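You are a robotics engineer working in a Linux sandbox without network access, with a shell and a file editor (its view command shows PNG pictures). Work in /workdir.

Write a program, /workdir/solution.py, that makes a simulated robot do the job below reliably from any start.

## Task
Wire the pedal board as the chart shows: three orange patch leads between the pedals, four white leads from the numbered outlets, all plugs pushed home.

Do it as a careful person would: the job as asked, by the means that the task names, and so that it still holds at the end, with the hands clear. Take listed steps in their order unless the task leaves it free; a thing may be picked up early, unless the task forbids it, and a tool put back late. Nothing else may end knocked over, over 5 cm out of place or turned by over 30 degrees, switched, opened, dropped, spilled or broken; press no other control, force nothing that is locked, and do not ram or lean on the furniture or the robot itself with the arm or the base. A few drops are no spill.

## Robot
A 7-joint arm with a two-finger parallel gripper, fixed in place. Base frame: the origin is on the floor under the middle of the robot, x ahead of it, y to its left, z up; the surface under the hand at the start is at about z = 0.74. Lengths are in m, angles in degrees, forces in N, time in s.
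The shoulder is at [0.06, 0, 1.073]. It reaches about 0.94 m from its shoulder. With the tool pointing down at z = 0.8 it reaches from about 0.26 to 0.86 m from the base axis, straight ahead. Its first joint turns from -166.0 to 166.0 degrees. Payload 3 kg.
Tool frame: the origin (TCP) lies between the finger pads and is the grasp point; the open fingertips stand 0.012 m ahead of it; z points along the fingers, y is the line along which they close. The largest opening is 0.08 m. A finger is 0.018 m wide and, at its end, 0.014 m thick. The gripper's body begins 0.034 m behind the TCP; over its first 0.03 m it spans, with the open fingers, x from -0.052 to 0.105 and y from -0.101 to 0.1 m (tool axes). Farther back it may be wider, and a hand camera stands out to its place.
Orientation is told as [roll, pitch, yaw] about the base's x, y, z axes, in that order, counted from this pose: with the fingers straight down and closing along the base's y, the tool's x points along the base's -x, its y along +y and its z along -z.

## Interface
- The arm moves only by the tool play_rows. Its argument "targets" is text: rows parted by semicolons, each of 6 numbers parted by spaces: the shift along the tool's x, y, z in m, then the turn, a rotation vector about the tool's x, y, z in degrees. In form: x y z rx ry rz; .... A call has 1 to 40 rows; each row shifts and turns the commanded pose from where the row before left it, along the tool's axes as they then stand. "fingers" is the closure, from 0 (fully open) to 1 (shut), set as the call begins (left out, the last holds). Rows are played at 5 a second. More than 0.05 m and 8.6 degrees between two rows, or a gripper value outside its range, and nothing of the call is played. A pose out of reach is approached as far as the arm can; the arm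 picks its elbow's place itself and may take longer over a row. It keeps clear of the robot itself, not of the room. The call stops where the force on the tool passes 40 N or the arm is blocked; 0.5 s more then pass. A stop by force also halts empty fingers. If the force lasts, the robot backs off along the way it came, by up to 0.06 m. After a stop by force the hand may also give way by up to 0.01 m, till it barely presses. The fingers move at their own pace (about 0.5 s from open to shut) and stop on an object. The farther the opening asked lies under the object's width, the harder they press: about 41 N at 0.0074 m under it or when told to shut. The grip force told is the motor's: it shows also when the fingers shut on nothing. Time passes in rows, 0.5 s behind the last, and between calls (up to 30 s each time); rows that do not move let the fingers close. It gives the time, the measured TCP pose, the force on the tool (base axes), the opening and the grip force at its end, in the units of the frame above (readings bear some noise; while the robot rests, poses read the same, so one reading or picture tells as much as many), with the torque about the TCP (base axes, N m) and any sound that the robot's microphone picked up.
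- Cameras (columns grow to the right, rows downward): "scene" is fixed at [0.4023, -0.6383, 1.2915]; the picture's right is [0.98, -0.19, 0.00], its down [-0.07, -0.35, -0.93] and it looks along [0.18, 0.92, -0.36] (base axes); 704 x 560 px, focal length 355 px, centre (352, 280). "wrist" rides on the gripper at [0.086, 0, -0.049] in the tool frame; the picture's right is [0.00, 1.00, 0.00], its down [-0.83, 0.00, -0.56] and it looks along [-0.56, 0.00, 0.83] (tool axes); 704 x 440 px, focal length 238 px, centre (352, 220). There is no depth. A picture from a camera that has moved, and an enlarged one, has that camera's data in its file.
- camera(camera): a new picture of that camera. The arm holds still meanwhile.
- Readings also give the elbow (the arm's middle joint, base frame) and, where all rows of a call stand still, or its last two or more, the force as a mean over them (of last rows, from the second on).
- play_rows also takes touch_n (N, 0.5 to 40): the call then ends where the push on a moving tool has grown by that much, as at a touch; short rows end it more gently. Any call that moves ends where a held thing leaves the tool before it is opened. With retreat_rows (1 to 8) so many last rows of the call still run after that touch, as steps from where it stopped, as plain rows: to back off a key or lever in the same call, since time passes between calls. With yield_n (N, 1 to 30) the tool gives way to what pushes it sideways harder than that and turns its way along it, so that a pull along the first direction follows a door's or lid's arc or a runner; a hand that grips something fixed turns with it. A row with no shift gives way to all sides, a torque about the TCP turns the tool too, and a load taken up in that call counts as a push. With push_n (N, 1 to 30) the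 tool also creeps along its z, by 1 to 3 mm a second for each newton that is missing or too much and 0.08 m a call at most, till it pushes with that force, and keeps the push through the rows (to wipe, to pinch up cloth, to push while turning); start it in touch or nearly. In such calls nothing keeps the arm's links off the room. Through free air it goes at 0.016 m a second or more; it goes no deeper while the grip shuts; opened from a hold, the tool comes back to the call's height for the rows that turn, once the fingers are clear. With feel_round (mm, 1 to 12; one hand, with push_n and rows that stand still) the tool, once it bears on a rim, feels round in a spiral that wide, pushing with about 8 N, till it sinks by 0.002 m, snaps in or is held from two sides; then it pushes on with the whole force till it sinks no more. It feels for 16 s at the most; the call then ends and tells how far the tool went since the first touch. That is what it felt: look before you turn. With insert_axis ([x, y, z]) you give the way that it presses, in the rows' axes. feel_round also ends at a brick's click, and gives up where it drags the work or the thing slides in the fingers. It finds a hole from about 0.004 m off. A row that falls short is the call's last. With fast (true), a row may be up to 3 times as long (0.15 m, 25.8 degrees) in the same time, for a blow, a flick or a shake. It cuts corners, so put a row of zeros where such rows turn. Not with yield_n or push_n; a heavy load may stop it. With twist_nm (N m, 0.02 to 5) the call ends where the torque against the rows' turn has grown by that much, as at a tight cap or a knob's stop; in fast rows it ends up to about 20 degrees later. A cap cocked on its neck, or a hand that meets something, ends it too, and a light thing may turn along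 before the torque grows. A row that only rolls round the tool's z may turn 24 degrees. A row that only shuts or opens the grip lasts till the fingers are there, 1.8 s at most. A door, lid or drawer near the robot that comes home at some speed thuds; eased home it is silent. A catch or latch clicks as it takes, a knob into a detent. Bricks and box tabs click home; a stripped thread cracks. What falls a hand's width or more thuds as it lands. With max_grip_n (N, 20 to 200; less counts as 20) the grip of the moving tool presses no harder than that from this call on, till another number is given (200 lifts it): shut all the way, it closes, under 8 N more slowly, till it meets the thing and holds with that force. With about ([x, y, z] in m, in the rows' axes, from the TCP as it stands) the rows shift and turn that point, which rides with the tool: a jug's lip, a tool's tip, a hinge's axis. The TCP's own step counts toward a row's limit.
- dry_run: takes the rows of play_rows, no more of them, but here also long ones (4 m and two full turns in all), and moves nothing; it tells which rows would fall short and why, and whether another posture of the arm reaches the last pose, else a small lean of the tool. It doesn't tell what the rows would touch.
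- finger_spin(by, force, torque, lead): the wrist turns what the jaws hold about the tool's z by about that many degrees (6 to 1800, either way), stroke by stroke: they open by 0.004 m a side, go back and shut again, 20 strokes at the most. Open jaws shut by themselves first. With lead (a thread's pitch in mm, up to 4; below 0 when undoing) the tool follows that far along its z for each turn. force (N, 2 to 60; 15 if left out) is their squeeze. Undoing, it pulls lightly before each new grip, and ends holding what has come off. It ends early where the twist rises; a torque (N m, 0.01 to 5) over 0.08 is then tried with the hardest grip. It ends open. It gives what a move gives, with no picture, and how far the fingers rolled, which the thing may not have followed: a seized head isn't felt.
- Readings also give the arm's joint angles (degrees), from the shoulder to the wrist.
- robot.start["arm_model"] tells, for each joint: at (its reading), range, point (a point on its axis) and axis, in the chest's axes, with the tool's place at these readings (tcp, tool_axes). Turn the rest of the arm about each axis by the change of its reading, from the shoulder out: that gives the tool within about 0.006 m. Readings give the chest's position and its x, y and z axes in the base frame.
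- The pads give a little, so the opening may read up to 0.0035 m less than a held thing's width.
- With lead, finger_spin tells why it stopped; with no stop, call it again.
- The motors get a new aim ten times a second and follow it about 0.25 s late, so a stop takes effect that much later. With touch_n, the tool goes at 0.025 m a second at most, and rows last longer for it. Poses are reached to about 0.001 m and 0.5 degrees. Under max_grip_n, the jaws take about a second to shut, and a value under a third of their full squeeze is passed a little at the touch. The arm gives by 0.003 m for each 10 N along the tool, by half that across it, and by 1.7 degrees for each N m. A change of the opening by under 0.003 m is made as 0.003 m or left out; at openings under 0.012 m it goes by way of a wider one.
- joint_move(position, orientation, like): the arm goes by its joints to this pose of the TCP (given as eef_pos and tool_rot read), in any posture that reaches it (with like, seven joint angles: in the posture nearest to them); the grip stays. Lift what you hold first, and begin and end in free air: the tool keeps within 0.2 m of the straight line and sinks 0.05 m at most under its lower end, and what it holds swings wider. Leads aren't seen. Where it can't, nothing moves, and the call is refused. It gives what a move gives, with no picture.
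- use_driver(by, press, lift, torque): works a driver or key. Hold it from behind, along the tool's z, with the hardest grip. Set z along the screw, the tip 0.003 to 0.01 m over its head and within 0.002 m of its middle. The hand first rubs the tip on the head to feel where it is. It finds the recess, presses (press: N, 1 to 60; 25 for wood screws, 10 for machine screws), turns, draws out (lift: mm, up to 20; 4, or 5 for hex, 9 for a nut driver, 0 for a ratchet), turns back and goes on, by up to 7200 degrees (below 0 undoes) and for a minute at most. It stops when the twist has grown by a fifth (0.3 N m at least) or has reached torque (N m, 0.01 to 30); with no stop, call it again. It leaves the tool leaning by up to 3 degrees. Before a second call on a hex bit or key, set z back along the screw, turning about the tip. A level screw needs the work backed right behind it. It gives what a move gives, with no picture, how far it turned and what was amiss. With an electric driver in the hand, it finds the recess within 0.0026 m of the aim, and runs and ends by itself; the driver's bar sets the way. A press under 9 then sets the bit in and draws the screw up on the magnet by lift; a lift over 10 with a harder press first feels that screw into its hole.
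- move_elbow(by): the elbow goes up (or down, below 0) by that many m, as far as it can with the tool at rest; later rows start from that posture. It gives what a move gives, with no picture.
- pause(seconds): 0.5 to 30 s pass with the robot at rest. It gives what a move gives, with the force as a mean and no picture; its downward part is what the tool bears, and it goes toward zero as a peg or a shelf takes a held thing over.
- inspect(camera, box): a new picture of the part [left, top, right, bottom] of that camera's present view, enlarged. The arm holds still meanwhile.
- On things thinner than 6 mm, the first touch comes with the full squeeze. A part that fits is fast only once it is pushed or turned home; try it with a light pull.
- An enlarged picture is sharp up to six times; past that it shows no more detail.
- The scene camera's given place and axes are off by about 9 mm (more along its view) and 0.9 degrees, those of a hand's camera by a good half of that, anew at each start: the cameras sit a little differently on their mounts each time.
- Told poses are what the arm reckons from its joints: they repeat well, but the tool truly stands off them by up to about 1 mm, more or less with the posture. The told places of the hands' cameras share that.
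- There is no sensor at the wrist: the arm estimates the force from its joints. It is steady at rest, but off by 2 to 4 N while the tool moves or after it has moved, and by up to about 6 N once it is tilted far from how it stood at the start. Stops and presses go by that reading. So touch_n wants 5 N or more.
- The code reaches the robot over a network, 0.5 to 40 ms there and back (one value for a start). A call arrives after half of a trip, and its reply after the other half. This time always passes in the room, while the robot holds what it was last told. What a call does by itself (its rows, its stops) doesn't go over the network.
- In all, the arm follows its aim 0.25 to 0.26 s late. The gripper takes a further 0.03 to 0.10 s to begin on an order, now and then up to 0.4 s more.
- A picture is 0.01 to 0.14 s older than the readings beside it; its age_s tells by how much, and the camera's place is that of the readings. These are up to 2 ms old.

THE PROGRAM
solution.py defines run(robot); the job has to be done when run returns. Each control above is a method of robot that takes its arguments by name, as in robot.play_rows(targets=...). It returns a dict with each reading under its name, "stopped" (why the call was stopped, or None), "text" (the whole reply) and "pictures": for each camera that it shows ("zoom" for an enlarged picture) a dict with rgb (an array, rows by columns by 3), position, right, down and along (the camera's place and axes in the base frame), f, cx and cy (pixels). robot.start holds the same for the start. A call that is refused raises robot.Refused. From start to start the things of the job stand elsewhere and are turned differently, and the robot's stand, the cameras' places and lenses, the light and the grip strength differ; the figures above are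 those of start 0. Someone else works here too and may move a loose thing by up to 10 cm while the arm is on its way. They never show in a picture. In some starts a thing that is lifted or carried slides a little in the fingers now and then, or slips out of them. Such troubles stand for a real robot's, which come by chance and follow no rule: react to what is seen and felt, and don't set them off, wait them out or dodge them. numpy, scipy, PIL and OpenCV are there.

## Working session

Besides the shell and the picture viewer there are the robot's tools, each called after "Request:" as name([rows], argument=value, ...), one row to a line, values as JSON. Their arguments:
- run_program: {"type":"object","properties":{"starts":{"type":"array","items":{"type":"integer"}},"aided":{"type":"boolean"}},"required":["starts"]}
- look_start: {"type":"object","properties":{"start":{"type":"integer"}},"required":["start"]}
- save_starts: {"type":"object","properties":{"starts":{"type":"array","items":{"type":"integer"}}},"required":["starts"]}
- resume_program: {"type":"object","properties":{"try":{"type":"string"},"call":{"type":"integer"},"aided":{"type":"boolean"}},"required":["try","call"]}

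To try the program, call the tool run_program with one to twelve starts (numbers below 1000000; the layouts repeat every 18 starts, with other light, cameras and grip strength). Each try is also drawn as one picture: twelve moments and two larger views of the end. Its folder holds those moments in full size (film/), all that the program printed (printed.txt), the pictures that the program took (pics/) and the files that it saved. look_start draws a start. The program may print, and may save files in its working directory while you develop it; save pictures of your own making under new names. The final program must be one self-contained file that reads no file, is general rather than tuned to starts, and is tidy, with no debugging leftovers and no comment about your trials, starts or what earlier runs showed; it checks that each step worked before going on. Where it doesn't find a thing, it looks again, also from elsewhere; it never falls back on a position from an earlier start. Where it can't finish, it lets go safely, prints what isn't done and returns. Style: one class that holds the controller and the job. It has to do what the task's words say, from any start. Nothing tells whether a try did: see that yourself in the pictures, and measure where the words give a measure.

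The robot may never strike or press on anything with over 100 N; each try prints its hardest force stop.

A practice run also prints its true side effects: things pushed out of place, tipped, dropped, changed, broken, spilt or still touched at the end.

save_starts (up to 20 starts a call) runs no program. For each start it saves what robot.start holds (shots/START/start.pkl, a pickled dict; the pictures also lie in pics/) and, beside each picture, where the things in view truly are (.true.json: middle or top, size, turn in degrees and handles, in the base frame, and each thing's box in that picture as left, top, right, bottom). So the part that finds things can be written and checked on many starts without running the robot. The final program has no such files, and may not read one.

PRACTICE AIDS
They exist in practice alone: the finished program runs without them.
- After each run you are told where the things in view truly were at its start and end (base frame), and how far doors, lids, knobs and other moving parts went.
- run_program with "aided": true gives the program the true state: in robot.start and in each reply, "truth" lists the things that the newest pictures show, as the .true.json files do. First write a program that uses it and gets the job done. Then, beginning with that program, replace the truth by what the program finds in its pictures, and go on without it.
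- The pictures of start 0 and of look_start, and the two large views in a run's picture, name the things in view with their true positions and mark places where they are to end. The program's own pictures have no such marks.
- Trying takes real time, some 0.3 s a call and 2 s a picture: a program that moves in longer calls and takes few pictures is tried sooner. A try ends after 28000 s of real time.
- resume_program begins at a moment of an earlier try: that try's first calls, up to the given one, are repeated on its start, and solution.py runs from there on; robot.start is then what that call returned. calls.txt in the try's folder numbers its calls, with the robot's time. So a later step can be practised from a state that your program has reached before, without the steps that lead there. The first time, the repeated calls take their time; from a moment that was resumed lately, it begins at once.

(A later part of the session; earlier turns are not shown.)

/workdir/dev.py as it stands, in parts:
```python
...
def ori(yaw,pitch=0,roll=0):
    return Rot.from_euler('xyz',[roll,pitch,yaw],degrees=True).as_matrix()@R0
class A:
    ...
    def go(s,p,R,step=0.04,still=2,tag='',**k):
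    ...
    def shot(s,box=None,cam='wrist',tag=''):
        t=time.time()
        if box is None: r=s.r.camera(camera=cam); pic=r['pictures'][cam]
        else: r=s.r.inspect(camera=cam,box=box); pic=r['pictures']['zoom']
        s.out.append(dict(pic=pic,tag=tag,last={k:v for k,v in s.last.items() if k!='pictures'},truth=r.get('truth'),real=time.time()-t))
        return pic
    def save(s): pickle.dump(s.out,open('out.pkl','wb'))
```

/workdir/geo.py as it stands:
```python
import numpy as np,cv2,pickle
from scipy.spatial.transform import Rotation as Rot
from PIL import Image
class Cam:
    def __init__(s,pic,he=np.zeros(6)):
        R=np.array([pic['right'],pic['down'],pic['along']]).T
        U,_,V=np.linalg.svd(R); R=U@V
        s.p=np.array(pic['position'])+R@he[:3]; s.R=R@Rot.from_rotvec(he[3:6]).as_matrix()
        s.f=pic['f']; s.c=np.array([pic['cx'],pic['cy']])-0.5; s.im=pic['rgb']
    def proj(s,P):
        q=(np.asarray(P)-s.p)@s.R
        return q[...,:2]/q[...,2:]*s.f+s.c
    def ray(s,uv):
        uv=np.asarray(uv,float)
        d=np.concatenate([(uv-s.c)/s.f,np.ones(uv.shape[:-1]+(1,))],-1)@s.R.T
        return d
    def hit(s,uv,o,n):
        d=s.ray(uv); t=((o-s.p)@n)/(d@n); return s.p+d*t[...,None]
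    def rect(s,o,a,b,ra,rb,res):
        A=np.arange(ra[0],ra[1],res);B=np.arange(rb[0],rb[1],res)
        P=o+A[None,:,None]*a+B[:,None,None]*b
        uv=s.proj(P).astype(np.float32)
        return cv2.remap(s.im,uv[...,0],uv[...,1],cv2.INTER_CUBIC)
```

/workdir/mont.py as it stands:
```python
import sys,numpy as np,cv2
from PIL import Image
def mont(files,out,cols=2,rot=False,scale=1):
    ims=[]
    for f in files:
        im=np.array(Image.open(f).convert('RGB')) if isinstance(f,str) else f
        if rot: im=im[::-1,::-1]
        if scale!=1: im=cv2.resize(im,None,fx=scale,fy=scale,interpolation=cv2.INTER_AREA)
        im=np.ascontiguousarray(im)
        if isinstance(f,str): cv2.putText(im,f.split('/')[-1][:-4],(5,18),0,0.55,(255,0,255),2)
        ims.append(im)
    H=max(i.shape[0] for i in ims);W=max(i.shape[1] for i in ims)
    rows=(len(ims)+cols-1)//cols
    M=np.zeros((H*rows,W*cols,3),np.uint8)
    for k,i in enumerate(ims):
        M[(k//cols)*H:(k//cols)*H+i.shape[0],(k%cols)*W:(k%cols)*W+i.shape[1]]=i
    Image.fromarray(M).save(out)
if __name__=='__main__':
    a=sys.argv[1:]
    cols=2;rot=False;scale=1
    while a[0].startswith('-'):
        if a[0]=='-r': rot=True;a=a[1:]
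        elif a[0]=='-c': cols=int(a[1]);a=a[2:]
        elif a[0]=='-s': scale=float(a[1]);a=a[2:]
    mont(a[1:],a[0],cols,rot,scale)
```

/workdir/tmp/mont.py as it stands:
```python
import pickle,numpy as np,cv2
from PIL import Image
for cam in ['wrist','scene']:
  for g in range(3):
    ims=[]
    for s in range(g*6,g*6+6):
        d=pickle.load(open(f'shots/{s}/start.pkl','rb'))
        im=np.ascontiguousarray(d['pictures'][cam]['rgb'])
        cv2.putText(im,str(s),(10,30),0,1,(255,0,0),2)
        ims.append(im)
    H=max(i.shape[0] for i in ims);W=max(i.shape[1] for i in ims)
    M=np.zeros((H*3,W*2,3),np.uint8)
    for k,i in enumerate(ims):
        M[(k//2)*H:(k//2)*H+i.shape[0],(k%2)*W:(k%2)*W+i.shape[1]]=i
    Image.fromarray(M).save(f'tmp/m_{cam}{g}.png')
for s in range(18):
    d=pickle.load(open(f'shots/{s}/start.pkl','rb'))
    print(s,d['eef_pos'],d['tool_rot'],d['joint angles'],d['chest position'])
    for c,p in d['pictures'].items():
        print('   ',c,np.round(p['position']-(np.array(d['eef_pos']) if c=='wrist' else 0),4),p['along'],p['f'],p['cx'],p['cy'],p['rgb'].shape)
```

View /workdir/tmp/b.png

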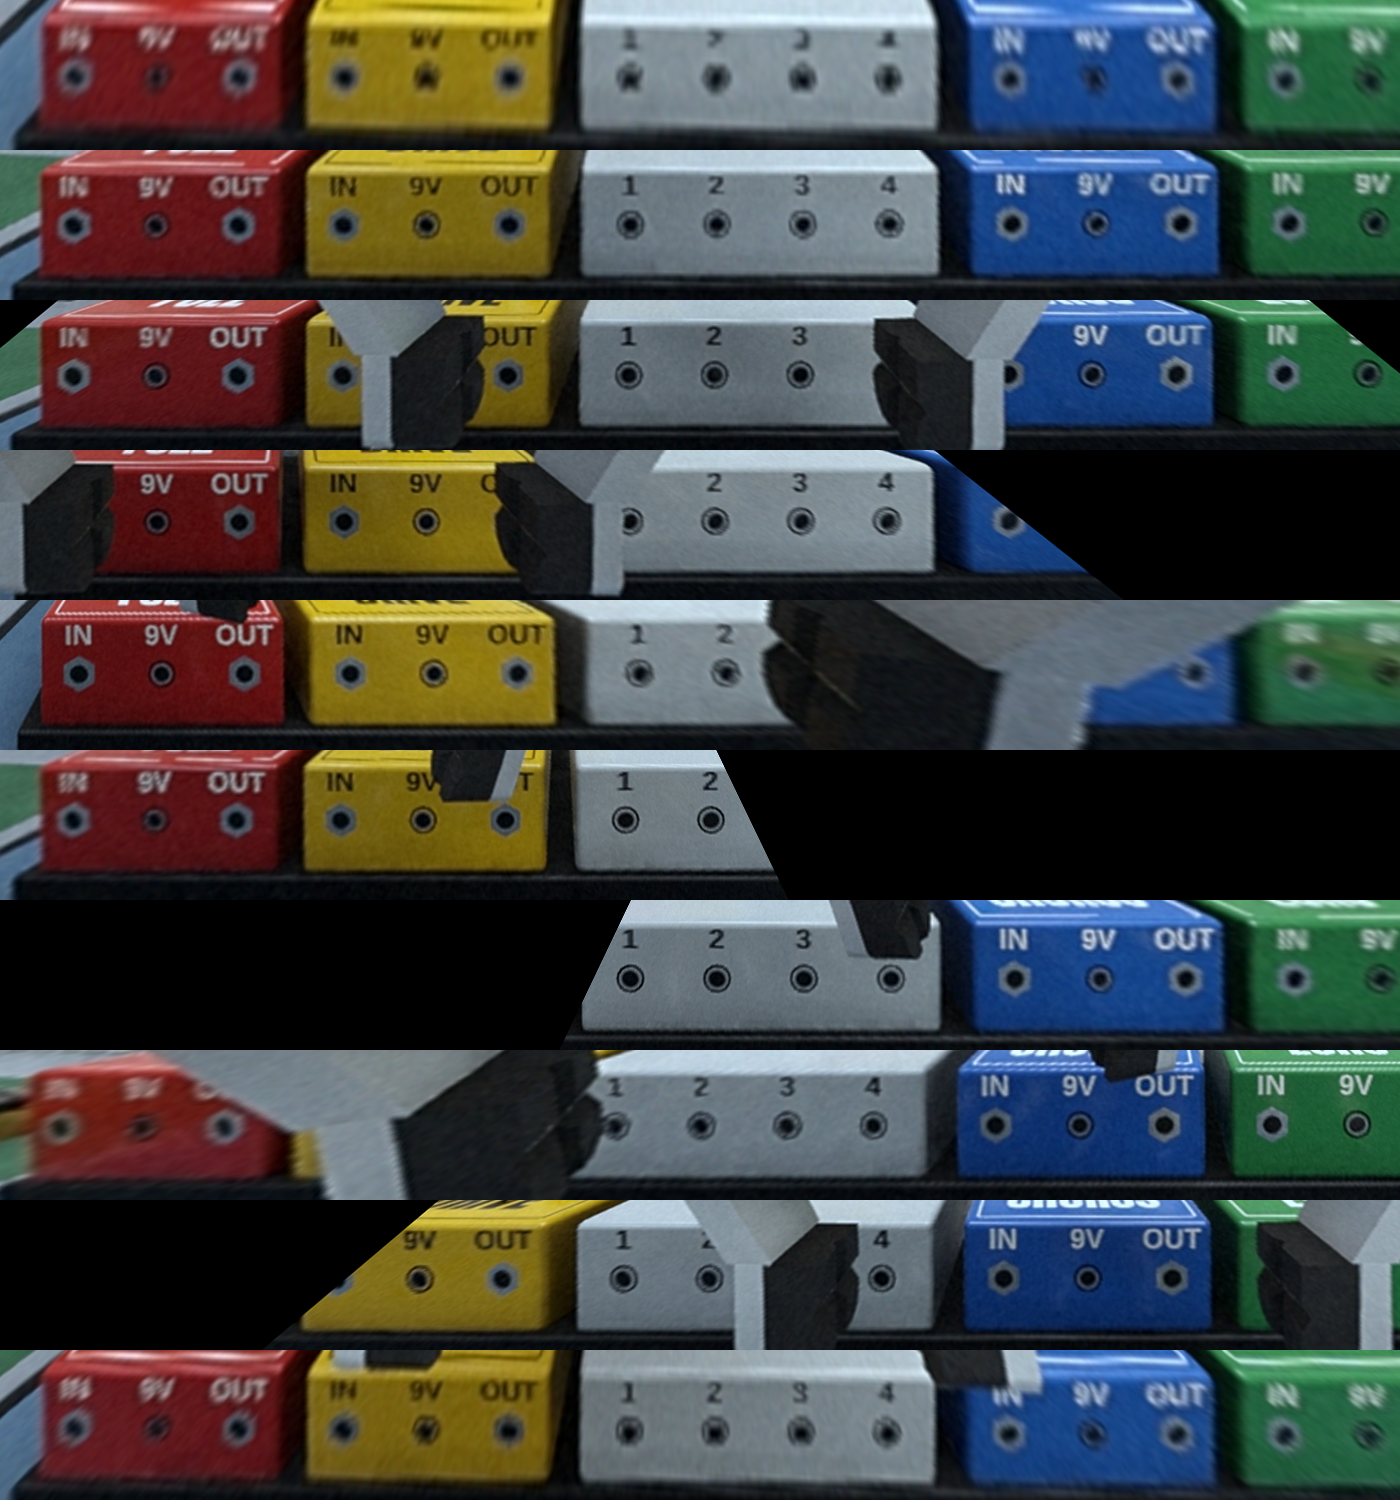

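```bash
cd /workdir; cat > tmp/ba2.py <<'E'
import sys; sys.path.insert(0,'/workdir')
from geo import *
from mont import mont
from scipy.optimize import least_squares
np.set_printoptions(precision=2,suppress=True,linewidth=200)
O=pickle.load(open('runs/004_start0/out.pkl','rb'))
a,t=pickle.load(open('tmp/at.pkl','rb'))
S=(np.array([74,156,238,344,426,509,629,715,802,888,1010,1094,1178,1287,1371,1455])-75)*0.0004
P=a+S[:,None]*t
Zd=np.array([0,0,-1.]); he=np.zeros(6)
res=0.0002
yy,xx=np.mgrid[-40:41,-40:41]; rr=np.hypot(xx,yy)*res
def tmpl(jack):
    if jack: T=np.where(rr<.0033,0.1,np.where(rr<.0062,1,0.5))
    else: T=np.where(rr<.0029,0.1,np.where(rr<.0042,1,np.where(rr<.0056,0.1,0.7)))
    return cv2.GaussianBlur(T.astype(np.float32),(0,0),2)
jack=[1,0,1,1,0,1,0,0,0,0,1,0,1,1,0,1]
def find(c,p,j,w):
    if ((p-c.p)@c.R)[2]<0.03: return None
    uv=c.proj(p)
    if not(12<uv[0]<692 and 12<uv[1]<428): return None
    n=0.008+w
    im=c.rect(p,t,Zd,(-n,n+res/2),(-n,n+res/2),res).astype(np.float32)
    g=im.min(2)
    T=tmpl(j); M=(rr<(.0052 if j else .0052)).astype(np.float32)
    r=cv2.matchTemplate(g,T,cv2.TM_CCOEFF_NORMED,mask=M); r=np.nan_to_num(r,nan=0,posinf=0,neginf=0)
    y,x=np.unravel_index(r.argmax(),r.shape)
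    if min(x,y)==0 or max(x,y)==r.shape[0]-1 or r[y,x]<0.6: return None
    dx=.5*(r[y,x-1]-r[y,x+1])/(r[y,x-1]-2*r[y,x]+r[y,x+1]);dy=.5*(r[y-1,x]-r[y+1,x])/(r[y-1,x]-2*r[y,x]+r[y+1,x])
    q=p+t*((x+dx)*res-w)+Zd*((y+dy)*res-w)
    return c.proj(q),r[y,x]
for it,w in enumerate([0.008,0.002,0.001]):
    obs=[]
    for i,o in enumerate(O[:20]):
        c=Cam(o['pic'],he)
        for k in range(16):
            if np.linalg.norm(P[k]-c.p)/c.f>0.0014: continue
            f=find(c,P[k],jack[k],w)
            if f is not None: obs.append((i,k,f[0],f[1]))
    def fun(x):
        cams={i:Cam(O[i]['pic'],x[:6]) for i in set(o[0] for o in obs)}
        Q=x[6:].reshape(16,3)
        return np.concatenate([(cams[i].proj(Q[k])-uv)/cams[i].f*238 for i,k,uv,_ in obs]+[(Q-P).ravel()*1])
    r=least_squares(fun,np.r_[he,P.ravel()],loss='soft_l1',f_scale=0.3,x_scale=1e-3)
    he=r.x[:6];P=r.x[6:].reshape(16,3)
    e=r.fun[:2*len(obs)].reshape(-1,2)
    print(len(obs),'med',np.median(np.abs(e),0),'he',he[:3]*1e3,np.degrees(he[3:]))
    t=np.linalg.svd(P[:15]-P[:15].mean(0))[2][0];t*=np.sign(t[0]);print(t,np.degrees(np.arctan2(t[1],t[0])));t[2]=0;t/=np.linalg.norm(t)
n=np.array([-t[1],t[0],0])
c=P[6:10].mean(0);print(c*1e3)
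print(((P-c)@t)*1e3);print(((P-c)@n)*1e3);print(P[:,2]*1e3)
for i in range(20):
    m=[j for j,o in enumerate(obs) if o[0]==i]
    if m: print(i,len(m),np.median(e[m],0),np.std(e[m],0),np.median([obs[j][3] for j in m]))
pickle.dump((he,P,c,t),open('tmp/cal0.pkl','wb'))
E
python3 tmp/ba2.py
```

```text
143 med [0.06 0.07] he [ 1.58 -5.44 -0.49] [-0.07 -0.03  0.58]
[ 0.75 -0.66  0.  ] -41.23653435672377
145 med [0.06 0.07] he [ 1.55 -5.51 -0.47] [-0.07 -0.03  0.58]
[ 0.75 -0.66  0.  ] -41.24321060341533
145 med [0.06 0.07] he [ 1.55 -5.51 -0.47] [-0.07 -0.03  0.58]
[ 0.75 -0.66  0.  ] -41.243666036125745
[438.58 513.42 783.2 ]
[-273.13 -240.13 -207.12 -165.09 -132.08  -99.07  -51.01  -17.     17.     51.01   99.02  132.01  165.03  207.07  240.15  273.26]
[-0.11 -0.09 -0.04 -0.04  0.01 -0.05  0.12  0.01 -0.08 -0.06 -0.4  -0.18 -0.08  0.02  0.1   0.06]
[783.14 783.16 783.13 783.09 783.11 783.1  783.11 783.19 783.26 783.24 783.36 783.2  783.13 783.14 783.13 783.06]
1 14 [ 0.08 -0.02] [0.03 0.04] 0.93598187
2 10 [0.07 0.14] [0.1  0.04] 0.93977135
3 10 [0.06 0.11] [0.04 0.02] 0.934374
4 12 [-0.11 -0.02] [0.22 0.04] 0.94941276
5 3 [-0.07  0.  ] [0.03 0.01] 0.9454045
6 7 [ 0.08 -0.  ] [0.07 0.09] 0.95672256
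7 4 [0.05 0.06] [0.02 0.03] 0.9267914
8 6 [-0.05  0.1 ] [0.04 0.02] 0.97789186
9 7 [-0.1   0.13] [0.09 0.02] 0.9044083
10 8 [ 0.02 -0.13] [0.03 0.05] 0.95370317
11 6 [-0.01 -0.1 ] [0.02 0.02] 0.95389503
12 9 [ 0.02 -0.08] [0.1  0.04] 0.7561582
13 8 [-0.   -0.12] [0.07 0.02] 0.95639277
14 9 [-0.05 -0.04] [0.05 0.06] 0.9726199
15 7 [-0.05 -0.05] [0.09 0.06] 0.7701032
16 9 [0.05 0.04] [0.07 0.06] 0.9656605
18 6 [-0.01  0.01] [0.09 0.04] 0.9426155
19 10 [-0.01  0.01] [0.03 0.04] 0.9152459
```

```bash
cd /workdir; cat > tmp/pl.py <<'E'
import sys; sys.path.insert(0,'/workdir')
from geo import *
from mont import mont
np.set_printoptions(precision=2,suppress=True,linewidth=200)
O=pickle.load(open('runs/004_start0/out.pkl','rb'))
he,P,c,t=pickle.load(open('tmp/cal0.pkl','rb')); n=np.array([-t[1],t[0],0])
ims=[]
def grid(im,ra,rb,res):
    im=np.ascontiguousarray(im)
    for a in np.arange(np.ceil(ra[0]*100),ra[1]*100):
        x=int(round((a/100-ra[0])/res)); cv2.line(im,(x,0),(x,12),(255,255,0),1); cv2.putText(im,str(int(a*10)),(x+2,24),0,0.4,(255,255,0),1)
    for a in np.arange(np.ceil(rb[0]*100),rb[1]*100):
        y=int(round((a/100-rb[0])/res)); cv2.line(im,(0,y),(12,y),(255,255,0),1); cv2.putText(im,str(int(a*10)),(14,y+4),0,0.4,(255,255,0),1)
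    return im
for i,ctr,yaw in [(19,[0.353,0.485,0.7465],38),(21,[0.353,0.485,0.7465],38),(19,[0.405,0.407,0.7455],44),(5,[0.405,0.407,0.7455],44)]:
    u=np.array([np.cos(np.radians(yaw)),np.sin(np.radians(yaw)),0]);v=np.array([u[1],-u[0],0])
    ra,rb=(-.045,.045),(-.0125,.0125)
    ims.append(grid(Cam(O[i]['pic'],he).rect(np.array(ctr),u,v,ra,rb,0.000125),ra,rb,0.000125))
mont(ims,'tmp/a.png',2)
ra,rb=(-.4,.4),(-.2,.35)
A=grid(Cam(O[0]['pic'],he).rect(np.r_[c[:2],0.746],t,-n,ra,rb,0.001*2/3),ra,rb,0.001*2/3)
ra,rb=(-.3,.3),(-.14,.02)
B=grid(Cam(O[1]['pic'],he).rect(np.r_[c[:2],0.8065],t,-n,ra,rb,0.0005),ra,rb,0.0005)
a=np.array(Image.open('tmp/a.png'))
W=max(a.shape[1],A.shape[1]);pad=lambda m:np.pad(m,((0,0),(0,W-m.shape[1]),(0,0)))
Image.fromarray(np.vstack([pad(a),pad(A),pad(B)])).save('tmp/b.png')
E
python3 tmp/pl.py
```

```text
(no output)
```

View /workdir/tmp/b.png

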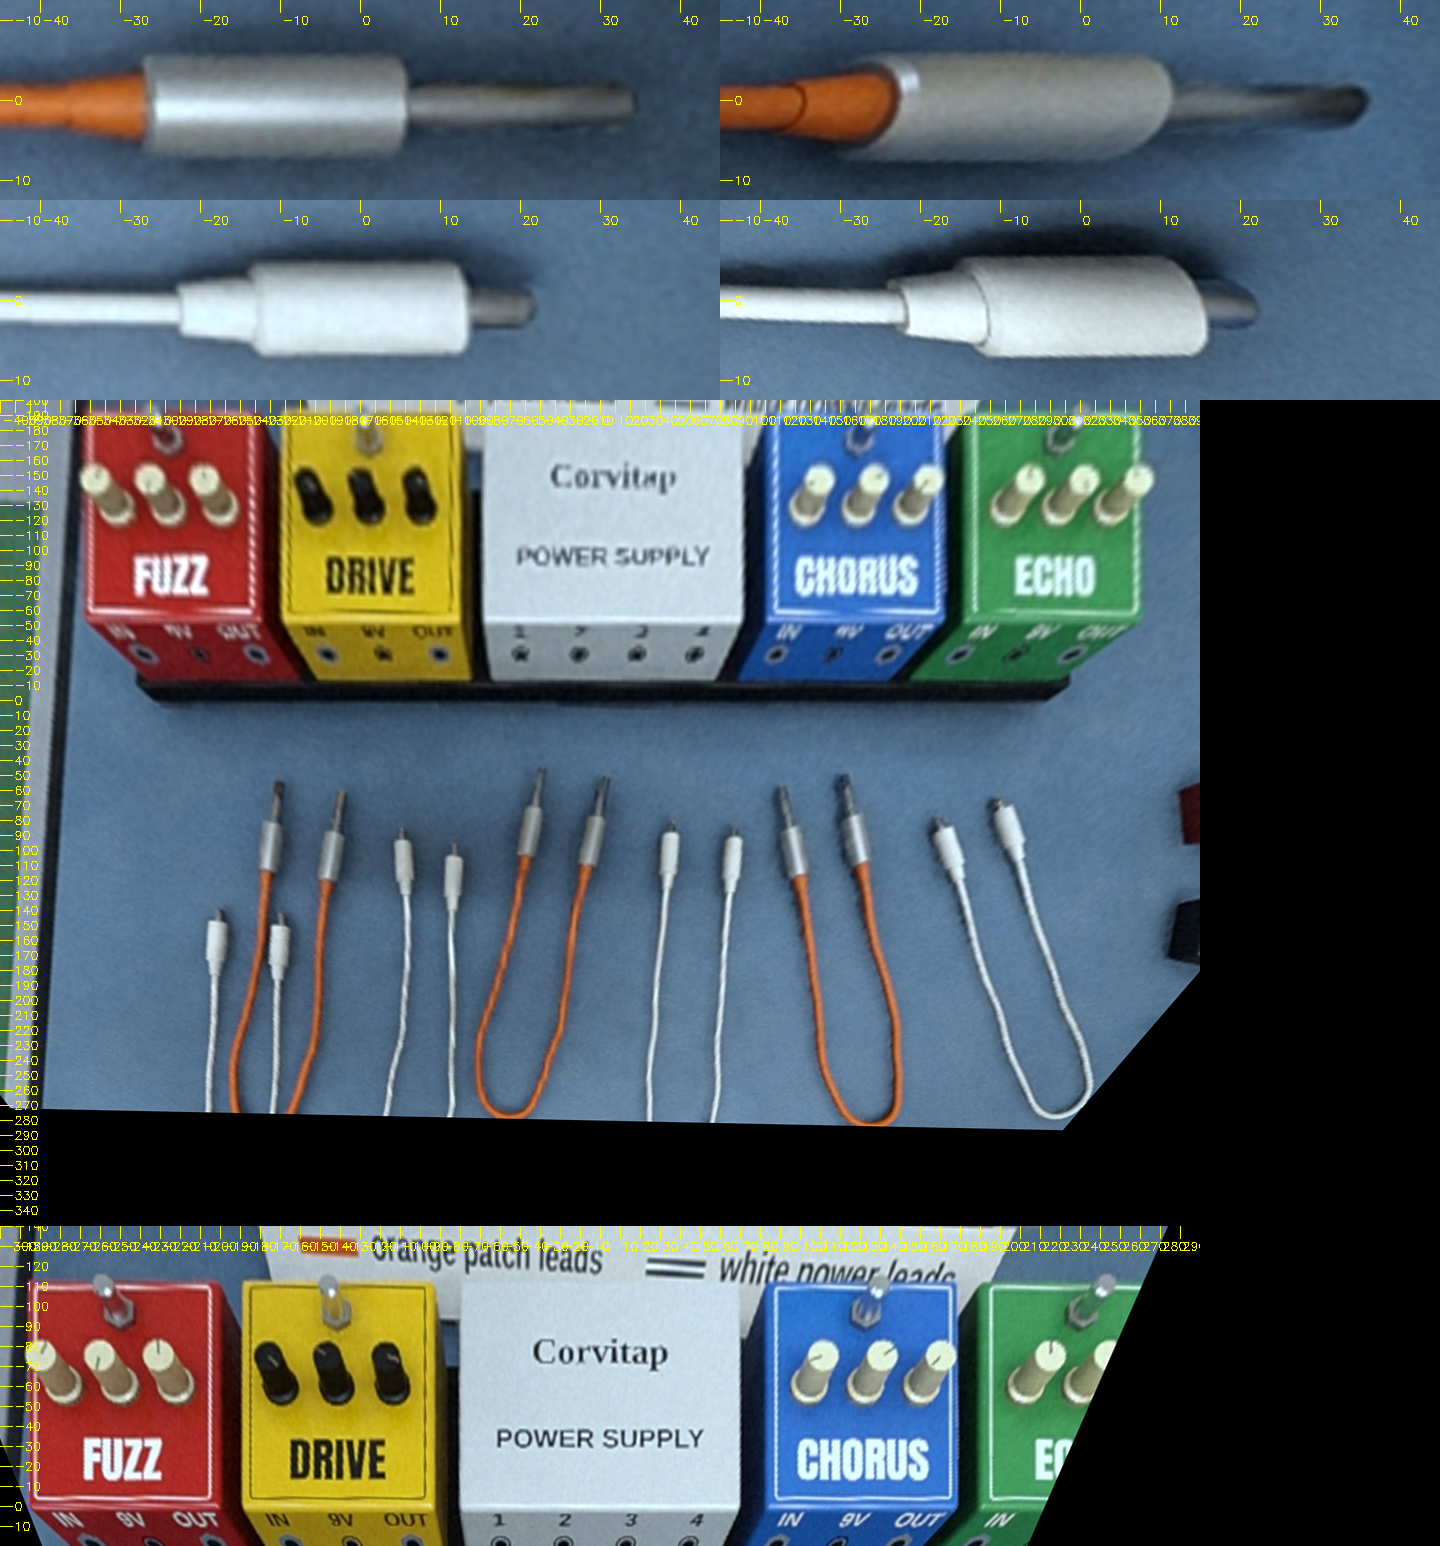

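```bash
cd /workdir; cat > solution.py <<'E'
import sys; sys.path.insert(0,'/workdir')
from dev import *
he,P,c,t=pickle.load(open('/workdir/tmp/cal0.pkl','rb')); n=np.array([-t[1],t[0],0]); Z=np.array([0,0,1.])
BY=np.degrees(np.arctan2(n[1],n[0]))
def uv(y): return np.array([np.cos(np.radians(y)),np.sin(np.radians(y)),0])
def job(a,ctr,yaw,patch,k,steps):
    back=0.0125 if patch else 0.003; half=0.0355 if patch else 0.0225; rad=0.0065 if patch else 0.0055
    g=np.array(ctr)-uv(yaw)*back; g[2]=0.7535
    a.go(g+0.05*Z,ori(yaw),fingers=1-0.028/0.08,tag='above')
    a.go(g+0.01*Z,ori(yaw),tag='near'); a.go(g,ori(yaw),tag='down'); a.shot([176,220,528,440])
    a.go(g,ori(yaw),fingers=1,still=4,tag='grip'); a.shot([264,250,440,360]); dz=a.p[2]-0.74-rad
    tip=back+half
    q=P[k]-n*(tip+0.012)+dz*Z
    a.go(np.r_[a.p[:2],q[2]]-n*0.0,ori(yaw),tag='lift'); a.shot([264,250,440,360])
    a.go(q,ori(BY),tag='front'); a.go(q,ori(BY),tag='front'); a.shot([264,250,440,360])
    for d in steps:
        r=a.go(q+n*(0.012+d/1000),ori(BY),tag='in %g'%d,still=2)
        print('    depth %.1f  F %.1f'%((a.p-q)@n*1000-12,np.array(r['mean force'] if 'mean force' in r else r['contact_force'])@n), r['moment'])
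        if r['stopped']: break
    a.shot([264,250,440,360])
    a.go(a.p,a.R,fingers=1-0.021/0.08,still=3,tag='open')
    a.go(a.p+0.08*Z-0.03*n,ori(BY),tag='up'); a.shot()
def run(robot):
    a=A(robot)
    a.go([0.35,0.45,0.9],ori(40))
    job(a,[0.353,0.485,0.746],38,True,5,[-2,2,6,12,18,22,25,27,29,31,33,35])
    a.go([0.35,0.45,0.9],ori(40))
    job(a,[0.435,0.377,0.745],44,False,11,[-2,1,3,5,7,9,11,13,15])
    a.go([0.33,0.40,1.0],ori(BY,10)); a.shot()
    a.save()
E
```

```text
(no output)
```

Request:
run_program(starts=[0], aided=true)

```text
start 0: the program ran to its end; ended at 56 s after 55 calls; force stops 1, the hardest at 40 N; side effects: none; picture: runs/005_start0/film.png
truly, at the start (base frame, m): power lead middle [0.075, 0.468, 0.742]; power plug middle [0.14, 0.562, 0.745], turned 135.0 degrees; power plug middle [0.169, 0.532, 0.745], turned 135.0 degrees; patch lead middle [0.136, 0.497, 0.744]; patch plug middle [0.216, 0.591, 0.746], turned 131.0 degrees; patch plug middle [0.242, 0.56, 0.746], turned 129.0 degrees; power lead middle [0.201, 0.424, 0.742]; power plug middle [0.269, 0.52, 0.745], turned 142.0 degrees; power plug middle [0.287, 0.49, 0.745], turned 136.0 degrees; patch lead middle [0.269, 0.395, 0.743]; patch plug middle [0.353, 0.485, 0.746], turned 128.0 degrees; patch plug middle [0.379, 0.452, 0.746], turned 126.0 degrees; power lead middle [0.34, 0.313, 0.742]; power plug middle [0.405, 0.407, 0.745], turned 134.0 degrees; power plug middle [0.435, 0.377, 0.745], turned 134.0 degrees; patch lead middle [0.431, 0.245, 0.743]
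truly, at the end (base frame, m): power lead middle [0.075, 0.468, 0.742]; power plug middle [0.14, 0.562, 0.745], turned 135.0 degrees; power plug middle [0.169, 0.532, 0.745], turned 135.0 degrees; patch lead middle [0.136, 0.497, 0.744]; patch plug middle [0.216, 0.591, 0.746], turned 131.0 degrees; patch plug middle [0.242, 0.56, 0.746], turned 129.0 degrees; power lead middle [0.201, 0.424, 0.742]; power plug middle [0.269, 0.52, 0.745], turned 142.0 degrees; power plug middle [0.287, 0.49, 0.745], turned 136.0 degrees; patch lead middle [0.265, 0.472, 0.757]; patch plug middle [0.36, 0.575, 0.784], turned 139.0 degrees; patch plug middle [0.385, 0.448, 0.746], turned 102.0 degrees; power lead middle [0.439, 0.321, 0.755]; power plug middle [0.408, 0.429, 0.745], turned 166.0 degrees; power plug middle [0.529, 0.417, 0.784], turned 139.0 degrees; patch lead middle [0.431, 0.245, 0.743]
ne [] real 3.7
grip t 36.6 err [ 0.8  0.7 -0.2] [ 0.   0.3 -0.4] F [-0.5, 0.1, 1.4] gap 0.0095 40.7 None [] real 8.0
lift t 37.8 err [ 0.  -0.8  0.3] [0.  0.3 0.1] F [-1.3, 0.2, 0.6] gap 0.0095 40.9 None [] real 8.3
front t 39.4 err [-0.1  0.1 -0.1] [ 0.1 -0.1  0.1] F [-0.9, -0.3, -0.5] gap 0.0095 40.9 None [] real 15.3
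front t 40.5 err [-0.1  0.  -0.1] [ 0.1 -0.1  0.1] F [-0.8, -0.3, -0.6] gap 0.0095 40.9 None [] real 10.0
in -2 t 41.7 err [-0.1 -0.4  0.6] [ 0.1 -0.1 -0.4] F [0.3, -0.3, 0.9] gap 0.0095 40.7 None [] real 9.3
    depth -2.3  F -0.0 [-0.01, -0.12, -0.01]
in 1 t 42.8 err [-0.1  0.8  0.2] [ 0.2 -0.1  0.1] F [-1.3, -0.6, 3.6] gap 0.0095 40.8 None [] real 10.1
    depth 1.5  F -1.5 [0.07, -0.04, -0.09]
in 3 t 44.0 err [-0.7 -0.1  0.5] [-0.3 -0.   0.2] F [-4.6, -0.5, 5.6] gap 0.0095 41.0 None [] real 8.8
    depth 2.4  F -3.2 [0.03, -0.19, -0.06]
in 5 t 45.1 err [-0.9 -0.1  0.4] [-0.3 -0.  -0.1] F [-8.2, -3.2, 6.7] gap 0.0095 41.5 None [] real 8.7
    depth 4.3  F -7.8 [0.11, -0.38, 0.0]
in 7 t 46.2 err [-1.1 -0.6  0.4] [0.2 0.1 0.1] F [-11.9, -4.8, 7.4] gap 0.0095 41.4 None [] real 9.8
    depth 5.8  F -11.2 [0.06, -0.41, 0.02]
in 9 t 47.4 err [-0.4  0.5  0.3] [ 0.3  0.2 -0.1] F [-11.0, -4.6, 8.3] gap 0.0095 40.0 None ['heard: snap'] real 9.6
    depth 9.1  F -11.1 [0.32, -0.26, -0.04]
in 11 t 48.5 err [-0.9 -0.1  0.4] [-0.3 -0.  -0.2] F [-14.7, -5.7, 9.5] gap 0.0095 40.9 None [] real 9.7
    depth 10.4  F -13.9 [0.23, -0.19, 0.03]
in 13 t 49.6 err [-2.  -1.7  0.3] [0.1 0.3 0.1] F [-22.1, -11.2, 14.7] gap 0.0095 40.6 None [] real 9.3
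    depth 10.4  F -23.1 [0.3, -0.25, -0.04]
in 15 t 50.7 err [-2.9 -2.6 -0.3] [-0.6  0.7  0. ] F [-6.2, -5.1, 6.7] gap 0.0095 40.6 stopped in row 3: the force on the tool passed its limit at 40 N (the readings are from after the stop); the commanded pose is now the measured one ['stops so far: 1, the hardest at 40 N', 'stopped in row 3: the force on the tool passed its limit at 40 N (the readings are from after the stop); the commanded pose is now the measured one'] real 8.4
    depth 11.2  F -33.9 [0.27, -0.3, 0.01]
open t 52.7 err [0. 0. 0.] [ 0.1 -0.1  0. ] F [-1.1, -1.8, 2.8] gap 0.0204 0.0 None ['stops so far: 1, the hardest at 40 N'] real 9.1
up t 54.2 err [ 0.7  0.6 -1.1] [-0.1  0.2 -0.1] F [-0.2, 0.9, 1.4] gap 0.0204 0.1 None ['stops so far: 1, the hardest at 40 N'] real 4.3
 t 56.4 err [-0.8 -0.8 -0.1] [ 0.1 -0.2  0.1] F [0.8, -0.8, 1.1] gap 0.0204 0.1 None ['stops so far: 1, the hardest at 40 N'] real 4.6
```

```bash
cd /workdir; head -40 runs/005_start0/printed.txt | cut -c1-200; p=runs/005_start0/pics; python3 mont.py -r -s 0.66 -c 3 tmp/b.png $(ls $p/*.png | tail -n +3)
```

```text
 t 2.6 err [0.2 0.6 0. ] [-0.1  0.2 -0. ] F [-0.4, 1.6, 2.5] gap 0.0799 0.1 None [] real 6.3
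above t 4.1 err [ 0.2 -0.4 -0.4] [ 0.  -0.2 -0. ] F [-1.3, -0.6, 2.8] gap 0.0279 0.1 None [] real 3.8
near t 5.2 err [ 0.6 -0.1  0.2] [ 0.  -0.2 -0. ] F [-2.6, -1.2, 1.0] gap 0.0279 0.0 None [] real 3.1
down t 6.4 err [-0.2 -0.1  0. ] [ 0.1  0.3 -0. ] F [-1.1, 0.2, 2.8] gap 0.0279 0.0 None [] real 3.8
grip t 8.0 err [-0.3 -0.1  0. ] [ 0.  -0.2 -0. ] F [-0.1, 0.9, 3.1] gap 0.0116 40.9 None [] real 7.8
lift t 9.2 err [0.4 0.2 0.5] [-0.   0.2 -0. ] F [-0.4, 1.5, 1.4] gap 0.0116 41.0 None [] real 7.9
front t 10.6 err [-0.3  0.2 -0.4] [-0.3 -0.3 -0.1] F [-0.4, 1.3, 1.4] gap 0.0116 41.1 None [] real 10.8
front t 11.7 err [-0.2  0.  -0.4] [ 0.3  0.1 -0.1] F [-0.6, 0.7, 1.0] gap 0.0116 40.7 None [] real 9.8
in -2 t 12.9 err [0.1 0.2 0. ] [-0.2  0.1 -0.1] F [-0.6, 0.6, 2.3] gap 0.0116 41.1 None [] real 10.1
    depth -1.8  F 0.2 [0.0, -0.2, -0.08]
in 2 t 14.0 err [ 0.2 -0.4 -0.3] [-0.2  0.2 -0.1] F [-0.1, -0.8, 1.7] gap 0.0116 40.5 None [] real 8.5
    depth 1.8  F -0.6 [0.01, -0.12, -0.06]
in 6 t 15.1 err [0.2 0.4 0.2] [ 0.2 -0.3  0.4] F [-1.1, -0.7, 1.5] gap 0.0116 41.0 None [] real 11.1
    depth 6.4  F -1.7 [0.03, -0.28, -0.11]
in 12 t 16.3 err [-0.7 -0.   0.6] [-0.2  0.1  0. ] F [-3.0, -0.4, 2.0] gap 0.0116 40.6 None [] real 8.7
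    depth 11.5  F -2.1 [-0.03, -0.26, 0.0]
in 18 t 17.5 err [-0.6  0.2  0.3] [ 0.2 -0.1 -0.1] F [-4.4, -0.9, 4.2] gap 0.0116 40.6 None [] real 10.2
    depth 17.7  F -4.3 [0.15, -0.33, 0.15]
in 22 t 18.6 err [-2.1 -1.8  0.2] [-0.   0.1  0. ] F [-9.7, -7.1, 7.5] gap 0.0116 40.3 None [] real 9.4
    depth 19.2  F -11.6 [-0.05, -0.15, 0.16]
in 25 t 19.8 err [-1.4 -0.9  0.4] [-0.2  0.3  0. ] F [-13.7, -12.3, 9.7] gap 0.0116 40.7 None [] real 9.8
    depth 23.4  F -18.3 [0.07, -0.2, 0.08]
in 27 t 20.9 err [-0.9 -0.2  0.4] [-0.2  0.2 -0.1] F [-16.4, -12.7, 10.3] gap 0.0116 40.6 None [] real 10.0
    depth 26.2  F -20.3 [-0.06, -0.23, 0.09]
in 29 t 22.0 err [-0.2  0.5  0.7] [-0.2 -0.1  0.2] F [-16.6, -11.0, 11.1] gap 0.0116 41.4 None [] real 10.1
    depth 29.2  F -19.3 [-0.13, -0.09, 0.0]
in 31 t 23.2 err [-0.   0.6  0.8] [ 0.1  0.1 -0.1] F [-18.0, -12.1, 12.5] gap 0.0116 41.0 None [] real 9.9
    depth 31.4  F -20.6 [-0.04, -0.22, 0.04]
in 33 t 24.3 err [-0.7 -0.4  0.4] [ 0.1  0.  -0.1] F [-19.4, -12.6, 15.9] gap 0.0116 41.2 None ['heard: snap'] real 8.4
    depth 32.2  F -22.4 [-0.05, -0.19, 0.0]
in 35 t 25.4 err [-1.3 -0.9  0.4] [-0.2  0.1 -0.1] F [-22.7, -19.1, 17.3] gap 0.0116 40.9 None [] real 8.7
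    depth 33.5  F -29.3 [-0.11, -0.06, -0.03]
open t 27.9 err [0.  0.  0.1] [-0.1  0.1  0. ] F [-0.8, -0.4, 1.7] gap 0.0214 0.1 None [] real 10.8
up t 29.4 err [ 6.4  2.9 -4.5] [ 0.3 -0.7 -0.1] F [-0.3, -0.5, 2.8] gap 0.0214 0.2 None [] real 5.3
 t 31.0 err [-0.8 -0.5 -0.6] [ 0.3 -0.2 -0.2] F [-0.4, 0.4, 2.5] gap 0.0214 0.0 None [] real 3.7
above t 32.7 err [ 0.2 -0.1 -0.2] [-0.1 -0.1  0.1] F [-1.0, 1.9, 2.4] gap 0.0286 0.0 None [] real 4.5
near t 33.9 err [ 0.7 -0.2  0.7] [-0.1 -0.1  0.1] F [-0.2, 1.0, 1.2] gap 0.0286 0.1 None [] real 3.3
down t 35.0 err [-0.8 -0.  -0.4] [-0.1 -0.1  0.1] F [-0.5, 0.6, 2.8] gap 0.0286 0.1 None [] real 3.7
grip t 36.6 err [ 0.8  0.7 -0.2] [ 0.   0.3 -0.4] F [-0.5, 0.1, 1.4] gap 0.0095 40.7 None [] real 8.0
lift t 37.8 err [ 0.  -0.8  0.3] [0.  0.3 0.1] F [-1.3, 0.2, 0.6] gap 0.0095 40.9 None [] real 8.3
```

View /workdir/tmp/b.png

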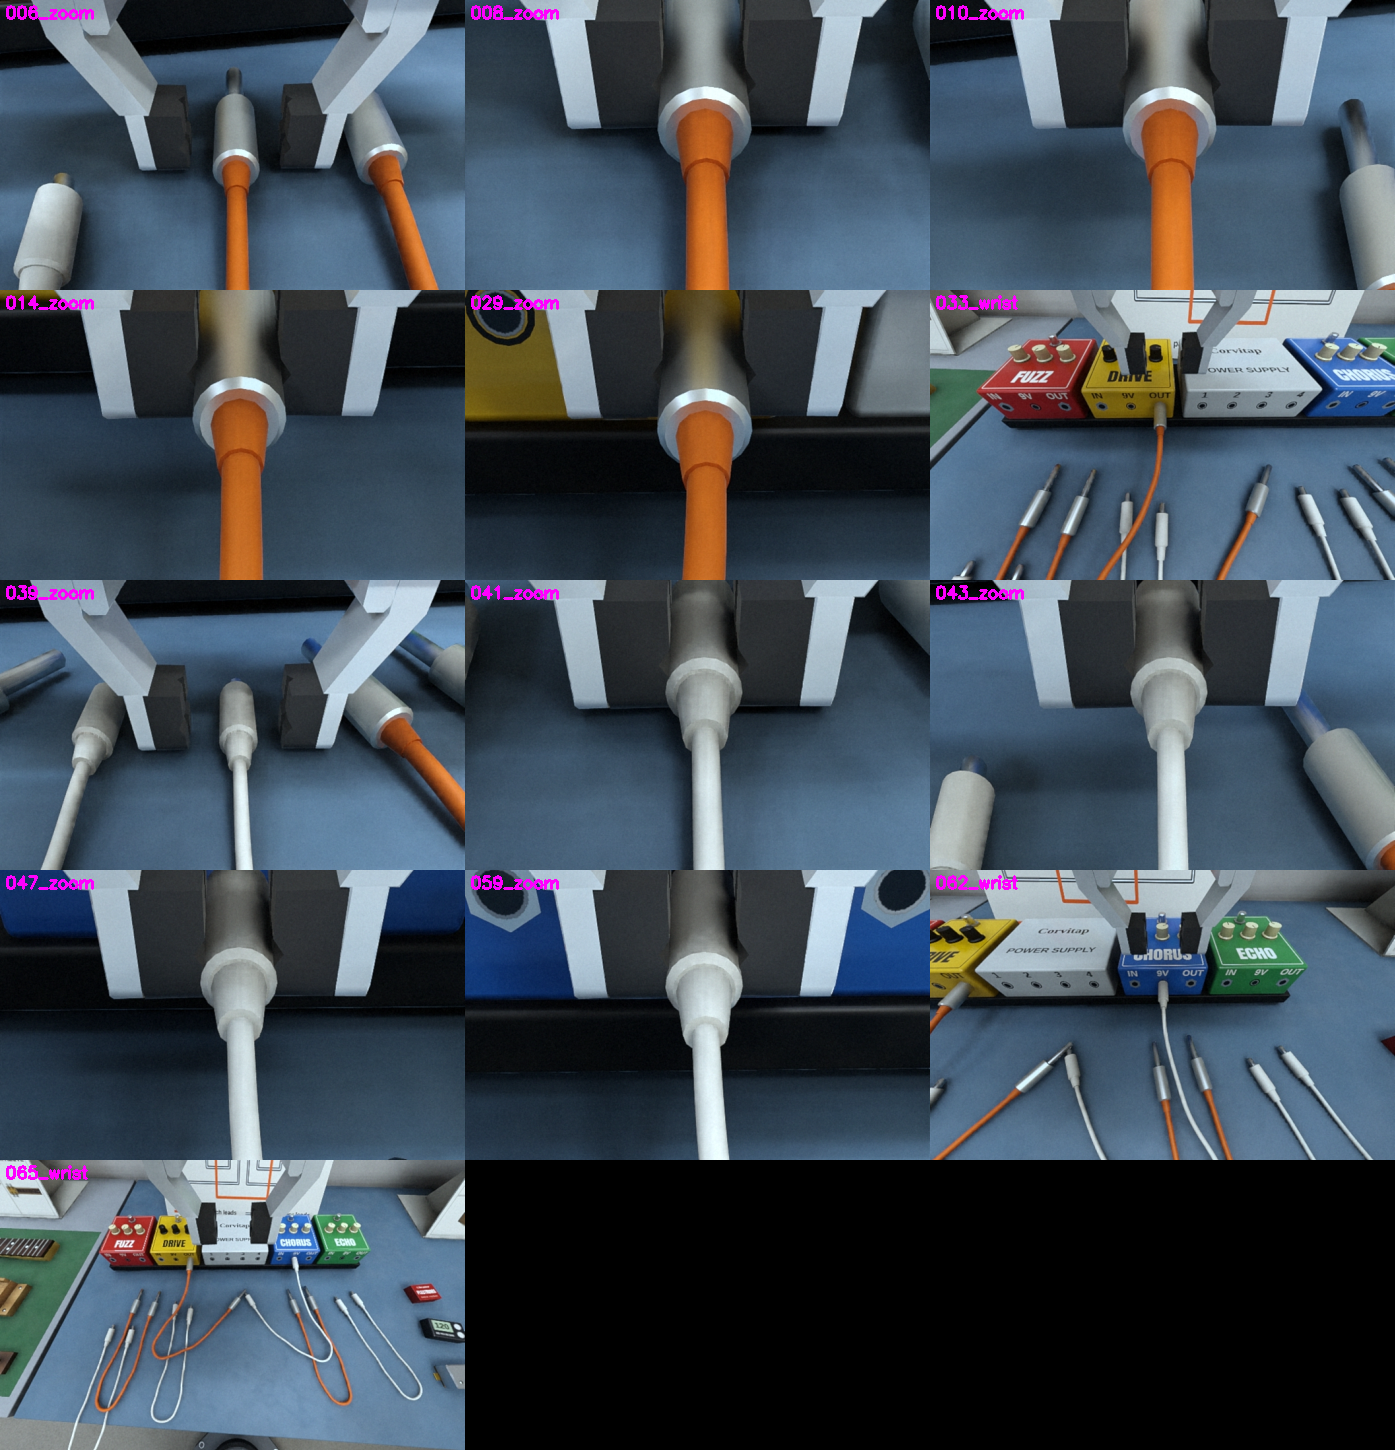

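```bash
cd /workdir; cat > tmp/chk.py <<'E'
import sys; sys.path.insert(0,'/workdir')
from geo import *
from mont import mont
import json
O=pickle.load(open('runs/005_start0/out.pkl','rb'))
he,P,c,t=pickle.load(open('tmp/cal0.pkl','rb')); n=np.array([-t[1],t[0],0])
ims=[]
for i in (5,11):
    im=Cam(O[i]['pic'],he).rect(c,t,np.array([0,0,-1.]),(-.28,.28),(-.02,.02),0.0004).copy()
    for p in P: cv2.circle(im,(int(round(((p-c)@t+.28)/.0004)),50),1,(255,255,0),-1)
    ims.append(im)
mont(ims,'tmp/a.png',1)
A=np.array(Image.open('tmp/a.png'))
cr=[]
for s,b in [(6,(90,0,330,240)),(9,(330,20,570,260)),(13,(450,120,690,360)),(14,(30,0,270,240)),(15,(340,0,580,240)),(17,(290,0,530,240))]:
    im=pickle.load(open(f'shots/{s}/start.pkl','rb'))['pictures']['scene']['rgb']
    cr.append(cv2.resize(im[b[1]:b[3],b[0]:b[2]],(466,466),interpolation=cv2.INTER_CUBIC))
mont(cr,'tmp/c.png',3)
B=np.array(Image.open('tmp/c.png'))
Image.fromarray(np.vstack([A[:,:1398],B])).save('tmp/b.png')
E
python3 tmp/chk.py
```

```text
(no output)
```

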